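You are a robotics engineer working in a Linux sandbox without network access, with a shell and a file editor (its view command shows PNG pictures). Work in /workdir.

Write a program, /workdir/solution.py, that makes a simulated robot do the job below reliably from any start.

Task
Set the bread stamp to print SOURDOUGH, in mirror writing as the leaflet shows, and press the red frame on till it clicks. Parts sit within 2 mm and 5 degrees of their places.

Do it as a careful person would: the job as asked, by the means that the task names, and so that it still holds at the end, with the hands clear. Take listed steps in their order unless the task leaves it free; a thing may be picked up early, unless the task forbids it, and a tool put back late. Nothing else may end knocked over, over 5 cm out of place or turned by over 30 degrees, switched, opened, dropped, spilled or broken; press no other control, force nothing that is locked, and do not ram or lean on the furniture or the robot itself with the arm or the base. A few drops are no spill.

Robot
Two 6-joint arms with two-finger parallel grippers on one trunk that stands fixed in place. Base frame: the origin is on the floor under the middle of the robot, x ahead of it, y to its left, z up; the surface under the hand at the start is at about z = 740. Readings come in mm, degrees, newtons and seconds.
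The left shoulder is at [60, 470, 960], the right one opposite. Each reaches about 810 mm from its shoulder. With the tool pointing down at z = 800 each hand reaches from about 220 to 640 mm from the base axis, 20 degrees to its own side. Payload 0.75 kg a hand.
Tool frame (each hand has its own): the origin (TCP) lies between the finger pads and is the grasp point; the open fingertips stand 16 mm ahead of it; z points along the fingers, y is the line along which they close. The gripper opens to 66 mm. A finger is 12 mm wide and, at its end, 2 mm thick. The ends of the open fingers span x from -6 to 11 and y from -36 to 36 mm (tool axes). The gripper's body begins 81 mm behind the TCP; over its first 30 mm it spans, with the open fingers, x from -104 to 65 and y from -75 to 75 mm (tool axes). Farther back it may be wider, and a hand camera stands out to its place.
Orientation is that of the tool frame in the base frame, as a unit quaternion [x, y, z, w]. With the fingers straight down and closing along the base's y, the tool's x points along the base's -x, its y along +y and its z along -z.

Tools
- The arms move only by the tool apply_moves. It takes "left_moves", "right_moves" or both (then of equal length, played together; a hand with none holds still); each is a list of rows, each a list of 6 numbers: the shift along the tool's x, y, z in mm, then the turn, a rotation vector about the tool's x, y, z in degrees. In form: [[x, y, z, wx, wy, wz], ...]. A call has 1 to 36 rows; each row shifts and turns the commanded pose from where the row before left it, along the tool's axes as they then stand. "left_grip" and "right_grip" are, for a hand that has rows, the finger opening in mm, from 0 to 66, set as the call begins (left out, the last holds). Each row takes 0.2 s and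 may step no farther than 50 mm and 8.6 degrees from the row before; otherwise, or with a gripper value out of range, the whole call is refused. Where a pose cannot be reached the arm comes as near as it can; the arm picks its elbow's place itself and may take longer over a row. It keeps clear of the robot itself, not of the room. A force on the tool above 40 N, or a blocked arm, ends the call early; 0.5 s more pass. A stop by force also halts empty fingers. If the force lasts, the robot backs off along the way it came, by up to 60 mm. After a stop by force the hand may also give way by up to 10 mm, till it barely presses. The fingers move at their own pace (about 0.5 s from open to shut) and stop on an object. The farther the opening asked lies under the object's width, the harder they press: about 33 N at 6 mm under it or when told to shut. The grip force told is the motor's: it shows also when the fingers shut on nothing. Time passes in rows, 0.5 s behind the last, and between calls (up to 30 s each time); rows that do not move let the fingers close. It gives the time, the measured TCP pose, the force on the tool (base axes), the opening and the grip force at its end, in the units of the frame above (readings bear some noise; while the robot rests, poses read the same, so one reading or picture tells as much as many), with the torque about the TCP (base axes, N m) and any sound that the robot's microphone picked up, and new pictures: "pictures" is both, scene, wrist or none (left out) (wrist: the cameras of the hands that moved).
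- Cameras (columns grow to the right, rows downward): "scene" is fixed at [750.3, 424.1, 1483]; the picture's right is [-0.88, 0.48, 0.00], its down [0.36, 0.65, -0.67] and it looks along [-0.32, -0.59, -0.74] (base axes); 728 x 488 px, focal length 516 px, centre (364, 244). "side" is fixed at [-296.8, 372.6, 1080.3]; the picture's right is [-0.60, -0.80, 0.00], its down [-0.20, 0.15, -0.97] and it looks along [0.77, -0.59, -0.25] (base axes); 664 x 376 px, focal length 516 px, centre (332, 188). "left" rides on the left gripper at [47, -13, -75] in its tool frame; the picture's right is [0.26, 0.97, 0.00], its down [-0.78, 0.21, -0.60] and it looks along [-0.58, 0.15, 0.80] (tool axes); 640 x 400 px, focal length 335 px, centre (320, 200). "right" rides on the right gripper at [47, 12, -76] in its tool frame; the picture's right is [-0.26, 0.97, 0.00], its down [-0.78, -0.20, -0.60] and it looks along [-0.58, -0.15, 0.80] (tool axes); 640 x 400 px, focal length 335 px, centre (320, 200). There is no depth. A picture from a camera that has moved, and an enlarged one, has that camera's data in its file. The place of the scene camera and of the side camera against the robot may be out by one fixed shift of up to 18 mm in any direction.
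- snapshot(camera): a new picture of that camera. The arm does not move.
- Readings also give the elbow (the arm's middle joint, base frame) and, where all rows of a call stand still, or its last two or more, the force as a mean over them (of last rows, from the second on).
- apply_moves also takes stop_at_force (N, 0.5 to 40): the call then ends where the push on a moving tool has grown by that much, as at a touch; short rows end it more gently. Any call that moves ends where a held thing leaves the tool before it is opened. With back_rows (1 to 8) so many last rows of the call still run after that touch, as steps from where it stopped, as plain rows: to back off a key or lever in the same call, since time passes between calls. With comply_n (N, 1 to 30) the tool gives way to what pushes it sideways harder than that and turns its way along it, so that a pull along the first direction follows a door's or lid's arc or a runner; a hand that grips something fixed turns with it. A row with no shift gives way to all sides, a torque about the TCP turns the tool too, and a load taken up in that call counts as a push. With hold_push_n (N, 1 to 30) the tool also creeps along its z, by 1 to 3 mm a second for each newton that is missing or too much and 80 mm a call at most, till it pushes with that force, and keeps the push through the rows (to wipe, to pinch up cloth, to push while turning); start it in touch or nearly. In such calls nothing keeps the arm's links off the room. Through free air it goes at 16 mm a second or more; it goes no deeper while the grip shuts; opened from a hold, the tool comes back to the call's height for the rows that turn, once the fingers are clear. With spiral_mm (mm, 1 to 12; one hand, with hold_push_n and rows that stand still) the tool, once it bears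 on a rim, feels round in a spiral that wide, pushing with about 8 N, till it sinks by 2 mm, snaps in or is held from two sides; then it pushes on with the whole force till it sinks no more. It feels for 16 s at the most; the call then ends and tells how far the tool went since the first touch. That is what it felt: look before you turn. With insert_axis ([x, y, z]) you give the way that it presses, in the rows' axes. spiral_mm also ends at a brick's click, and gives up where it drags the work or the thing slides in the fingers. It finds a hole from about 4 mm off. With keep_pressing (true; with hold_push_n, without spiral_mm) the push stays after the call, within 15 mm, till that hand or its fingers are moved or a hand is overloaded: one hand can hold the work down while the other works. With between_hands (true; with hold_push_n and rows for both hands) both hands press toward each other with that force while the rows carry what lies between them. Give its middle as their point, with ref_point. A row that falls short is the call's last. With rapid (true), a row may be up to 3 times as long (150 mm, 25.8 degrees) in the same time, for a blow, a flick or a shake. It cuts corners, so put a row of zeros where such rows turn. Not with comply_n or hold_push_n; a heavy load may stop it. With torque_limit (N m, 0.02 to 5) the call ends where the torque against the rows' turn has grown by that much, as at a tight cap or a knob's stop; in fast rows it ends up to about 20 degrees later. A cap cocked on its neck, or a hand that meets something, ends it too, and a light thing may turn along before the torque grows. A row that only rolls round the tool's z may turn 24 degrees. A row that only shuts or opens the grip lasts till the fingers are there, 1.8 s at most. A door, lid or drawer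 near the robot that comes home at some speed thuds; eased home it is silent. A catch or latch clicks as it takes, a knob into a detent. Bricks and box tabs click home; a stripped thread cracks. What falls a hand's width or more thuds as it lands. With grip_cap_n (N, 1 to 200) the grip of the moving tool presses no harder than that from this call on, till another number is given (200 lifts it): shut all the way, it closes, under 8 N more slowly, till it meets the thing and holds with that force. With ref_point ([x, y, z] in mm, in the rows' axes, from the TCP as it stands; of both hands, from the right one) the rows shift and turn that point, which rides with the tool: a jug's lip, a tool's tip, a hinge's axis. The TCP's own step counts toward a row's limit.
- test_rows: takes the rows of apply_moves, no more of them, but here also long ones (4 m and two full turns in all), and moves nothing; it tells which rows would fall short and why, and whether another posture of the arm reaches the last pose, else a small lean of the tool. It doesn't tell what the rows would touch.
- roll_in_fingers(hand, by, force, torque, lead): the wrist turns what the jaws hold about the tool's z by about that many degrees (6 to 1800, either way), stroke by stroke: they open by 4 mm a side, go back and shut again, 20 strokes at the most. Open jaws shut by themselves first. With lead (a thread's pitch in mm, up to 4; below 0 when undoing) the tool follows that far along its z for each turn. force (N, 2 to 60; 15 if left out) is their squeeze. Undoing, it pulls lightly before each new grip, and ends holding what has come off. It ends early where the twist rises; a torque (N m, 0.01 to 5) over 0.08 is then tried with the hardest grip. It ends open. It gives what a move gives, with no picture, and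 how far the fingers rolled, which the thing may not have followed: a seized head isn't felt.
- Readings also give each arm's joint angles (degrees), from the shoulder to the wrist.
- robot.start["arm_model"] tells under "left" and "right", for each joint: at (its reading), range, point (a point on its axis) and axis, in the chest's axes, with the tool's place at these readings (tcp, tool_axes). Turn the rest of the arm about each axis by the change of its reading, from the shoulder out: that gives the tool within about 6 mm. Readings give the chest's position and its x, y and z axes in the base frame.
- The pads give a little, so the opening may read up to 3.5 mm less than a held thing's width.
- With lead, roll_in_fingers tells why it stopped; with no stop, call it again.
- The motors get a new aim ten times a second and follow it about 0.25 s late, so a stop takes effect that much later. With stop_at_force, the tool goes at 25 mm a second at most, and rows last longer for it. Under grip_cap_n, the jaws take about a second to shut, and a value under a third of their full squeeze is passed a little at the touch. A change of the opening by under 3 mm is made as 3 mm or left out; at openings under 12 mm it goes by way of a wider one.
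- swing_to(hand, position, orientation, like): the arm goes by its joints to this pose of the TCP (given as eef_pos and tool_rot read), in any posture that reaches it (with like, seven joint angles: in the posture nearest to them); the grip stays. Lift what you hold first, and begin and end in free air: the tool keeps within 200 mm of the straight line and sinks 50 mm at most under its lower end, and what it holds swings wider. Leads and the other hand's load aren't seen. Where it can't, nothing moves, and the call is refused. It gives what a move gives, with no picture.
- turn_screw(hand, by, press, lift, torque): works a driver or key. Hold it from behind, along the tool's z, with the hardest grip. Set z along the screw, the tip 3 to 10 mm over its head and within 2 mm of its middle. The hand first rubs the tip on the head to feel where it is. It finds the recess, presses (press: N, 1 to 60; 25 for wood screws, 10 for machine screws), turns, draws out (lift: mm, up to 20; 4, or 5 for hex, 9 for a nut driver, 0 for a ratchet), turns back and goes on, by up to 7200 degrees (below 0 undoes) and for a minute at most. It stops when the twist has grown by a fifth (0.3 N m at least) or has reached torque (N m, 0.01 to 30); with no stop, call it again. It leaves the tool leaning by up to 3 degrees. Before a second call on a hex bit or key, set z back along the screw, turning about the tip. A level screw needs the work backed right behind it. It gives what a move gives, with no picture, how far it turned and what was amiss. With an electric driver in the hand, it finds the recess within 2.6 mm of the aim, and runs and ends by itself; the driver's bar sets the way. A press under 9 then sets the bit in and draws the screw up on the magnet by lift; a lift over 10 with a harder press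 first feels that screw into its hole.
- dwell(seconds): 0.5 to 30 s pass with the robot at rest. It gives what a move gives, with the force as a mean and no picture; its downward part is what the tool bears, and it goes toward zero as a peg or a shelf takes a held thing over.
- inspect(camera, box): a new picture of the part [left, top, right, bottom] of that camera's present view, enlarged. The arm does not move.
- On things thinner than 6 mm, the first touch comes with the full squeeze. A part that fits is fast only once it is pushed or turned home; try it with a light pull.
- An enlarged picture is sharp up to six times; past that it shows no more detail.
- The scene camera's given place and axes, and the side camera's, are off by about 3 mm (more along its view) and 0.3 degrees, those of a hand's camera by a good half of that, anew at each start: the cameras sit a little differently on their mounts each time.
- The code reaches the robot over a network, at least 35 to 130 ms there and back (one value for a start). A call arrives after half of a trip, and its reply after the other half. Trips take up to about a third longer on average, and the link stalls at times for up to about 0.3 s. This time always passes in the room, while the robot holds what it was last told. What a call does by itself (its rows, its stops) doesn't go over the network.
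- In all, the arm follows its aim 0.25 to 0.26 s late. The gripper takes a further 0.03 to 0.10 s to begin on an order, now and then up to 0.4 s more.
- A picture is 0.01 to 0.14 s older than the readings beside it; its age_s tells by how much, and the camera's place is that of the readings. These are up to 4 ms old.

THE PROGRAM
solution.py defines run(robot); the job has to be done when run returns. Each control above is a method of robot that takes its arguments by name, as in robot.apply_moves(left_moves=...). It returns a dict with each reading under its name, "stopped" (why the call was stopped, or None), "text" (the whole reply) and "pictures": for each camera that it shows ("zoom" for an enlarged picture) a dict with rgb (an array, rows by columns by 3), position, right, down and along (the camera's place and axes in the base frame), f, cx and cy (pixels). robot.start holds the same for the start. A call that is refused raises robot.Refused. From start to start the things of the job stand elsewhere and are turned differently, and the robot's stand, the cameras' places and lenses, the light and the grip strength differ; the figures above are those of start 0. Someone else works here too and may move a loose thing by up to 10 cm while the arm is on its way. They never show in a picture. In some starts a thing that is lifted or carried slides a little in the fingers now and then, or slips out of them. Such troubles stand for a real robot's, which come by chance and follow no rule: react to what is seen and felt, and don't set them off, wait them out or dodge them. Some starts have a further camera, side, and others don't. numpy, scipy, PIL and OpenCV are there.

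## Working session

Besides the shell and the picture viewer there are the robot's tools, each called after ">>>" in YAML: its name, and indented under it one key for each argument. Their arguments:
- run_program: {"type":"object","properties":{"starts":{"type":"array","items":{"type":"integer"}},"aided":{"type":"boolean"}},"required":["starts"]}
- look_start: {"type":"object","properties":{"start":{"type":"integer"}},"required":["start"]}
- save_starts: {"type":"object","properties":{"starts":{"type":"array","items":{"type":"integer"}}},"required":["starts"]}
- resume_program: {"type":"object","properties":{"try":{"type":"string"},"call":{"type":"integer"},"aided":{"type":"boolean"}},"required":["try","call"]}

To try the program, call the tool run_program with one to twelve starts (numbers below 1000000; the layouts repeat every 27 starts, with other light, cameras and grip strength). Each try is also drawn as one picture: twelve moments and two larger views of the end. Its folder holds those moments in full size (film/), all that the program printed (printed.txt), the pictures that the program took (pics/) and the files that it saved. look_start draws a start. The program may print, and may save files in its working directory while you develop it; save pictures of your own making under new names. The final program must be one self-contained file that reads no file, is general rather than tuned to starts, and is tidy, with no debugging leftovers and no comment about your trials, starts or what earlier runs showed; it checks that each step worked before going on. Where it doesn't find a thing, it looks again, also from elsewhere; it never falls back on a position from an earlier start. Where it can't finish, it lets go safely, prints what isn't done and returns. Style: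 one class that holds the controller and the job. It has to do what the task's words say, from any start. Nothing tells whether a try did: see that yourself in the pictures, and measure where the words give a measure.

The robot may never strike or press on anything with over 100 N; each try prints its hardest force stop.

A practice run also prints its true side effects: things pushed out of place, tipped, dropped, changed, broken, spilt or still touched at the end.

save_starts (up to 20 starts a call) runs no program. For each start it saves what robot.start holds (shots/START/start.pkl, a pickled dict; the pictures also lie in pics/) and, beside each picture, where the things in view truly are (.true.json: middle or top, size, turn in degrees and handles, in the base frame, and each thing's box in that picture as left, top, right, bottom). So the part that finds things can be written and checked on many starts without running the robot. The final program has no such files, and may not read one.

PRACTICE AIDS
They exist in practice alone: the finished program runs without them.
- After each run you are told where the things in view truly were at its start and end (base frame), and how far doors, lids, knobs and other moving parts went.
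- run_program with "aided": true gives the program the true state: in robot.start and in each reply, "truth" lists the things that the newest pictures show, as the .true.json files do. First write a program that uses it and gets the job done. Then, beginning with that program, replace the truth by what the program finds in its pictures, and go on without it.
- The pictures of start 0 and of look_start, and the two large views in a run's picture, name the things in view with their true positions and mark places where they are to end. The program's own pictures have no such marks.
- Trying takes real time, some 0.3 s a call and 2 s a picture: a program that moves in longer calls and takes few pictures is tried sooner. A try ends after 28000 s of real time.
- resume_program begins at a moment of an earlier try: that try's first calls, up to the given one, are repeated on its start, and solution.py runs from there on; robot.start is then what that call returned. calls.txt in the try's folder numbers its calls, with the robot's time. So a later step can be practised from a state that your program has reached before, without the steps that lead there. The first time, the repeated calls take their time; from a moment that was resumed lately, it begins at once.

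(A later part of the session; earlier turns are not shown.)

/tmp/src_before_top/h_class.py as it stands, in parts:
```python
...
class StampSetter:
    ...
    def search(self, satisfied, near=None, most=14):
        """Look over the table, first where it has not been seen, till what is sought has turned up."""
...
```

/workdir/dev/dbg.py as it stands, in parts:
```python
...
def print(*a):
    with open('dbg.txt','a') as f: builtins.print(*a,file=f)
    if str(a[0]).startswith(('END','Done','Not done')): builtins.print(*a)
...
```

```bash
cd /workdir && for f in mk.sh res.sh _res.py full.py ed.py dbg.py brief.py show.py vn.py lib.py t20.py fake.py t5.py; do echo "--- $f"; cat dev/$f; done
```

```text
--- mk.sh
cd /workdir; cat src/*.py dev/dbg.py dev/$1.py > solution.py; python3 -c "import solution"
--- res.sh
# res.sh <run> <call>
printf "def run(robot):\n    s=Dev(robot,resume='/workdir/runs/$1/ck%03d.pkl')\n    try: s.work()\n    finally: s.dump(); print('END',s.seated,s.framed,s.clicked,s.state['t'])\n" $2 > /workdir/dev/_res.py
sh /workdir/dev/mk.sh _res
--- _res.py
def run(robot):
    s=Dev(robot,resume='/workdir/runs/024_start42/ck477.pkl')
    try: s.work()
    finally: s.dump(); print('END',s.seated,s.framed,s.clicked,s.state['t'])
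--- full.py
def run(robot):
    s=Dev(robot)
    try: s.work()
    finally: s.dump(); print('END',s.seated,s.framed,s.clicked,s.state['t'])
--- ed.py
def sub(path, old, new, count=1):
    path=path if '/' in path else __import__('glob').glob(f'/workdir/src/{path}_*.py')[0]
    s=open(path).read(); assert old in s, (path, old); open(path,'w').write(s.replace(old,new,count))
def cut(path, start, end, new):
    """replace from start up to (not including) end"""
    path=path if '/' in path else __import__('glob').glob(f'/workdir/src/{path}_*.py')[0]
    s=open(path).read(); i=s.index(start); j=s.index(end,i+1) if end else len(s)
    open(path,'w').write(s[:i]+new+s[j:])
--- dbg.py

import pickle,time,glob
np.set_printoptions(precision=2,suppress=True,linewidth=200)
import builtins
def print(*a):
    with open('dbg.txt','a') as f: builtins.print(*a,file=f)
    if str(a[0]).startswith(('END','Done','Not done')): builtins.print(*a)
def DEBUG(*a): print('      ',*a)
class Counted:
    def __init__(s,robot): s.r=robot; s.n=0; s.start=robot.start; s.Refused=robot.Refused
    def __getattr__(s,name):
        def call(**k):
            s.n+=1; r=getattr(s.r,name)(**k)
            heard=[l for l in r.get('text','').split('\n') if any(w in l.lower() for w in ('sound','heard','click','thud'))]
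            if heard or r.get('stopped'): print('HEARD',s.n,heard,r.get('stopped'),{k:v for k,v in r.items() if 'sound' in k})
            return r
        return call
class Dev(StampSetter):
    def __init__(s,robot,resume=None):
        s.n=0; s.log=[]
        if resume:
            s.clicked=s.framed=False; s.missing=None; s.failures=[]; s.__dict__.update(pickle.load(open(resume,'rb'))); s.robot=Counted(robot); s.robot.n=int(resume[-7:-4])
            if 'left_eef_pos' in robot.start: s.note(robot.start)
        else: super().__init__(Counted(robot))
    def checkpoint(s,what):
        print('      checkpoint',s.robot.n,what)
        d={k:v for k,v in s.__dict__.items() if k not in('robot','outlooks','overviews','log')}
        d['state']={k:v for k,v in s.state.items() if k!='pictures'}
        pickle.dump(d,open(f'ck{s.robot.n:03d}.pkl','wb'))
    def view(s,hand,points=None):
        v=super().view(hand,points); s.n+=1; v['n']=s.n
        pickle.dump({**v,'clear':np.packbits(v['clear']),'rgb':cv2.imencode('.png',v['rgb'])[1],'tool':s.pose(hand),'read':s.reading[hand],'width':s.width(hand),'hand':hand,'load':s.load,'block':s.block,'frame':s.frame,'seated':s.seated},open(f'v{s.n:03d}.pkl','wb'))
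        return v
    def follow(s,hand,path,grip=None,**o):
        q0=joint_angles(s.reading[hand],s.shoulder[hand]); a0=joint_angles(s.aim[hand],s.shoulder[hand])
        super().follow(hand,path,grip,**o); r=True
        q=joint_angles(s.reading[hand],s.shoulder[hand]); a=joint_angles(s.aim[hand],s.shoulder[hand])
        s.log.append((hand,s.state['t'],q0,a0,np.array(path),a,q,s.state[hand+'_contact_force'],r,s.width(hand),s.load and s.load['name'],0))
        e=s.reading[hand][:3,3]-tool_pose(path[-1],s.shoulder[hand])[:3,3]
        print(f"   t={s.state['t']:.1f} #{s.robot.n} {hand[0]} n={len(path)} err",e,'q',q-path[-1],'F',s.state[hand+'_contact_force'])
    def debug(s,*a):
        if a[0]=='survey': s.overviews=a[1]
        else: print(f'      v{s.n}',*a)
    def step(s):
        s.checkpoint('step'); return super().step()
    def survey(s):
        super().survey()
        print('SURVEY t',s.state['t'],' '.join(f"{l['name']}:{l['pose'][0,3]:.0f},{l['pose'][1,3]:.0f},{heading(l['pose']):.0f}" for l in s.parts()))
        pickle.dump((s.overviews,s.letters,s.block,s.frame),open('ov.pkl','wb'))
    def take(s,hand,part,grasp):
        g=grasp@DOWN; tilt=np.degrees(np.arcsin(grasp[2,0])); spin=np.degrees(np.arctan2(-grasp[0,1],grasp[1,1]))
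        print('TAKE',hand,part['name'],part['pose'][:2,3].round(),round(heading(part['pose'])),f'spin {spin:.0f} tilt {tilt:.0f} x {grasp[0,3]:.0f}','q',s.joints_for(hand,part['pose']@grasp).round(),'cpu',round(time.process_time(),1))
        super().take(hand,part,grasp); print('   width',s.width(hand))
    def sight_load(s,view):
        g=s.load['grip']; r=super().sight_load(view); d=twist(inv(g)@s.load['grip'])
        if np.abs(d).max()>.7: s.debug('load moved',d)
        return r
    def dump(s): pickle.dump(s.log,open('log.pkl','wb'))
--- brief.py
import sys,re,glob
for f in sorted(glob.glob(f'/workdir/runs/{sys.argv[1]}*/dbg.txt')):
  print('=====',f.split('/')[-2]); line=''
  for l in open(f):
    l=l.rstrip()
    m=re.match(r'\s+v(\d+) off \[(.*)\]',l)
    if m:
        v=[float(x) for x in m[2].split()]
        if abs(v[0])+abs(v[1])<20 and v[2]<28: line+=f' ({v[0]:.1f},{v[1]:.1f},{v[2]:.1f}'+(f' r{v[3]:.0f},{v[4]:.0f},{v[5]:.0f}' if max(map(abs,v[3:]))>2 else '')+')'
        else: line+=f' v{m[1]}' if not re.search(r' v\d+$',line) else ''
    elif 'wiggle' in l: line+='W'
    elif 'checkpoint' in l: ck=l.split()[1]
    elif l.startswith('   t='):
        m=re.search(r'F \[(.*?)\](.*)',l); F=[float(x) for x in m[1].split(',')]
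        if F[2]>9: line+=f' F{F[2]:.0f}'
    elif l.startswith('   width'): line+=' w'+l.split()[-1]
    elif ' seated [' in l:
        v=[float(x) for x in re.search(r'\[(.*)\]',l)[1].split()]; v=[x for x in v if x>0]; line+=f' s{v[-1] if v else 0:.2f}'
    elif 'pitch [' in l:
        m=re.search(r'\[(.*)\] (.*)',l); e=sorted(map(int,m[1].split(','))); line+=f' p{e[-1]}/{e[-2]}'
    elif 'load moved' in l:
        v=[abs(float(x)) for x in re.search(r'\[(.*)\]',l)[1].split()]
        if max(v[:3])>2.5 or max(v[3:])>4: line+=' LM'+re.sub(r'\s+',' ',re.search(r'\[(.*)\]',l)[0])
    elif re.match(r'\s+v\d+ (load|block|frame in)',l) or not l or l.startswith('SURVEY'): pass
    elif re.match(r'\s+v\d+ (touch|pressed)',l): line+=' '+re.sub(r'\s+',' ',l.split(None,1)[1])
    elif l.startswith('TAKE'):
        print(line); line=f'#{ck} '+re.sub(r'\s+',' ',re.sub(r' q .*','',l[5:])).replace('left','L').replace('right','R').replace('spin ','s').replace('tilt ','t')
    else: print(line); line=l[:200]
  print(line)
--- show.py
exec(open('/workdir/dev/lib.py').read())
# show.py run:n,n run:n ... [cols]
ims=[]
for a in sys.argv[1:-1]:
    run,ns=a.split(':')
    for n in map(int,ns.split(',')):
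        v=loadv(run,n); ims.append(text(cv2.resize(v['rgb'],(480,300),interpolation=cv2.INTER_AREA),f'{run} v{n}'))
tile(ims,int(sys.argv[-1]))
--- vn.py
import re,sys
def before_setbacks(run):
    """view numbers of the last picture before each setback"""
    calls=[l.split() for l in open(f'/workdir/runs/{run}/calls.txt')]
    pics=[int(c[0]) for c in calls if len(c)>3 and c[3] in('inspect','snapshot')]
    L=open(f'/workdir/runs/{run}/dbg.txt').read().split('\n'); out=[]
    for i,l in enumerate(L):
        if l.startswith('Setback'):
            m=re.search(r'checkpoint (\d+)',L[i+1])
            if m: out.append((sum(p<=int(m[1]) for p in pics),l[9:]))
    return out
--- lib.py
import glob,pickle,sys,json,time,os
for f in sorted(glob.glob('/workdir/src/[a-g]_*.py')): exec(compile(open(f).read(),f,'exec'))
np.set_printoptions(precision=2,suppress=True,linewidth=200)
def draw(view,pose,rows,im=None,k=1):
    if im is None: im=cv2.resize(view['rgb'],None,fx=k,fy=k,interpolation=cv2.INTER_CUBIC)
    a=project(view,carry(pose,rows[:,:3]-rows[:,3:6]))[0]*k-.5;b=project(view,carry(pose,rows[:,:3]+rows[:,3:6]))[0]*k-.5
    for i,(p,q) in enumerate(zip(a,b)):
        if np.abs(p).max()>5000: continue
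        h=rows[i,10] if rows.shape[1]>10 else 1
        cv2.line(im,tuple((p*16).astype(int).tolist()),tuple((q*16).astype(int).tolist()),(0,255,0) if h>0.4 else (255,0,255),1,cv2.LINE_AA,4)
    return im
def tile(ims,cols,out='/tmp/a.png',k=1):
    if k!=1: ims=[cv2.resize(i,None,fx=k,fy=k,interpolation=cv2.INTER_AREA) for i in ims]
    h=max(i.shape[0] for i in ims);w=max(i.shape[1] for i in ims); M=np.zeros((h*((len(ims)+cols-1)//cols),w*cols,3),np.uint8)
    for n,i in enumerate(ims):
        if i.ndim==2: i=np.dstack([i]*3)
        M[n//cols*h:n//cols*h+i.shape[0],n%cols*w:n%cols*w+i.shape[1]]=i
    cv2.imwrite(out,M[...,::-1])
def text(im,s,y=14):
    cv2.putText(im,s,(3,y),0,.5,(0,0,0),3); cv2.putText(im,s,(3,y),0,.5,(255,255,0),1); return im
def loadv(run,n):
    d=run if os.path.isdir(str(run)) else glob.glob(f'/workdir/runs/{run}*')[0]
    v=pickle.load(open(f'{d}/v{n:03d}.pkl','rb')); v['rgb']=cv2.imdecode(v['rgb'],1)
    if v['clear'].ndim==1: v['clear']=np.unpackbits(v['clear']).reshape(v['rgb'].shape[:2])
    return v

def DEBUG(*a): print('      ',*a)

def camera_pose(view):
    pose = shift(*view["position"])
    pose[:3, :3] = Rotation.from_matrix(np.c_[view["right"], view["down"], view["along"]]).as_matrix()
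    return pose
--- t20.py
exec(open('/workdir/dev/lib.py').read())
import re
# frame face: strength of the chamfer's outer edge
CH=np.vstack([edge(a+UP*FRAME[2],b+UP*FRAME[2],-o,ANY,5) for a,b,o in rim(WINDOW[0]+1.2,WINDOW[1]+1.2,trim=2)])
def face(v,g):
    p=locate_slab(v,frame_edges,g,(0,0,0))
    if p is None: return None
    p=fit_part([v],lambda e:(r:=frame_edges(e))[(np.abs(r[:,:2])>np.add(WINDOW,3)).any(1)],p,(0,0,0),(1,1),(1.5,.8))[0]
    return p
def DEBUG(*a): pass
ims=[]
for run,ns in (('024_start45',(154,155,161,162,165,166,168,169)),('024_start42',(176,)),):
  for n in ns:
    v=loadv(run,n); p=face(v,v['frame']['pose'])
    if p is None: print(n,'none'); continue
    x,y=np.meshgrid(np.arange(-20,116,.2),np.arange(-24,24,.2)); sx=1 if (v['along']@p[:3,0])>0 else -1
    im=sampled(v,carry(p,np.dstack([x*sx,y,0*x+FRAME[2]]))).astype(np.uint8); ims.append(text(np.ascontiguousarray(im),f'{n} {norm(v["position"]-p[:3,3]):.0f}'))
tile(ims,2)
--- fake.py
import pickle,numpy as np
class Fake:
    class Refused(Exception): pass
    def __init__(s,n=0):
        s.start=pickle.load(open(f'/workdir/shots/{n}/start.pkl','rb'))
--- t5.py
import sys,time; sys.path[:0]=['/workdir','/workdir/dev']
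from fake import Fake
from lay import things
from solution import *
def world(n):
    s=StampSetter(Fake(n)); s.keep_out=np.full(MAP_SHAPE,TABLE_Z); s.keep_out[:,:15]=2000
    P=table_grid(0); s.keep_out+=np.clip((P[...,0]-670)*2.2,0,None)*(P[...,1]>-350)*(P[...,1]<100)
    for t in things(n):
        if 'yaw' not in t: continue
        pose=shift(*t['centre'][:2],740)@turn(z=t['yaw'])
        if t['name'].startswith('letter'): s.letters.append(dict(name=t['name'][7].upper(),pose=pose))
        elif 'stamp block' in t['name']: s.block=dict(name='block',pose=flat(pose@turn(z=180*(t['yaw']>0)),30))
        elif 'frame' in t['name']: s.frame=dict(name='frame',pose=pose)
    return s
if __name__=='__main__':
  for n in range(27):
    s=world(n); out=[]; t0=time.time()
    def take(hand,part,grasp): s.cur=part; tl=np.degrees(np.arccos(-grasp[2,2])); out.append(f"{part['name']}{hand[0]}{tl:.0f}"+(f"@{grasp[0,3]:.0f}" if part['name']=='frame' else ''))
    def put(hand,place): s.cur['pose']=place; out[-1]+='>'
    def fit(hand,place): s.letters=[l for l in s.letters if l is not s.cur]; s.seated+=s.cur['name']
    s.take=take; s.put_down=put; s.set_letter=fit
    try:
        while len(s.seated)<9 and len(out)<20:
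            if not any(l['name']==WORD[len(s.seated)] for l in s.letters): s.seated+=WORD[len(s.seated)]; out.append('?'); continue
            s.next_letter()
        done=[]
        while not done and len(out)<20: s.bring([s.frame],[s.block['pose'],s.block['pose']@turn(z=180)],lambda h,p:done.append(1))
    except RuntimeError as e: out.append('FAIL '+str(e))
    print(n,' '.join(out),round(time.time()-t0,1))
```

```bash
cd /workdir && sh dev/mk.sh full && for r in runs/02[1-5]*; do f=$r/dbg.txt; [ -f $f ] || continue; echo "== $r"; grep -E "load moved|^TAKE|left the tool" $f | python3 -c "
import sys,re
cur=''
for l in sys.stdin:
    if l.startswith('TAKE'): cur=' '.join(l.split()[1:3])+' '+re.search(r'spin.*? x',l)[0]; k=0
    elif 'left the tool' in l: print('   ',cur,'DROP')
    else:
        v=[float(x) for x in re.search(r'\[(.*)\]',l)[1].split()]; k+=1
        if max(map(abs,v[:3]))>3.0 or max(map(abs,v[3:]))>5: print('   ',cur,k,l.split()[0],v)
"; done
```

```text
== runs/021_start1
    right G spin 90 tilt -7 x 1 v110 [0.68, -0.1, -3.51, -2.55, -0.73, -0.03]
== runs/021_start2
== runs/021_start4
== runs/021_start5
== runs/022_start10
== runs/022_start11
    right U spin 12 tilt -35 x 1 v123 [0.89, -2.4, 0.69, -2.35, 0.36, 5.66]
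    right G spin -0 tilt -5 x 1 v136 [-0.81, -1.64, -3.9, -0.24, 1.93, 0.12]
== runs/022_start32
    left O spin 180 tilt -28 x 1 v98 [0.29, 0.99, -4.11, -0.18, -5.25, -1.16]
== runs/022_start6
    right S spin -0 tilt 5 x 1 v41 [-0.54, 0.16, 3.51, 0.14, 0.27, -0.12]
    left O spin 168 tilt -35 x 1 v95 [-0.11, -0.8, 0.24, -1.08, -0.93, -5.49]
    left H spin -0 tilt 20 x 1 v132 [-0.37, -3.18, 0.18, -0.69, 0.05, -0.18]
== runs/022_start7
    left S spin -102 tilt -42 x 1 v58 [2.47, -4.67, -0.23, -0.51, -3.76, -1.41]
== runs/022_start9
== runs/023_start6
== runs/024_start39
    left R spin 90 tilt -0 x 1 v81 [-3.25, -0.93, -2.49, -1.97, 0.45, -0.14]
    right O spin -0 tilt -20 x 8 v117 [-3.78, -0.39, 2.33, -2.38, 2.76, -0.4]
== runs/024_start40
== runs/024_start41
== runs/024_start42
    right D spin -0 tilt -0 x 8 v114 [3.01, -1.93, -2.5, -2.8, -3.15, -0.99]
== runs/024_start43
    left S spin -78 tilt -35 x 1 v42 [3.15, 0.82, -0.74, 3.38, -3.26, 17.55]
    right U spin -0 tilt -0 x 1 v72 [-0.4, 0.32, -3.54, -0.07, 1.55, -0.09]
    right O spin 180 tilt -10 x 1 v107 [0.85, -0.92, -3.4, -0.38, -3.76, 0.6]
== runs/024_start44
== runs/024_start45
    right H spin -0 tilt -20 x 1 v127 [1.89, 1.0, 3.24, 0.14, -0.24, -0.27]
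    right frame spin -0 tilt -0 x DROP
    right frame spin -0 tilt -0 x DROP
== runs/024_start46
    left U spin -0 tilt -28 x 1 v96 [4.29, -3.06, 1.92, -0.95, -0.29, -0.89]
== runs/025_start42
    right frame spin 180 tilt -0 x DROP
    right frame spin 180 tilt -0 x DROP
```

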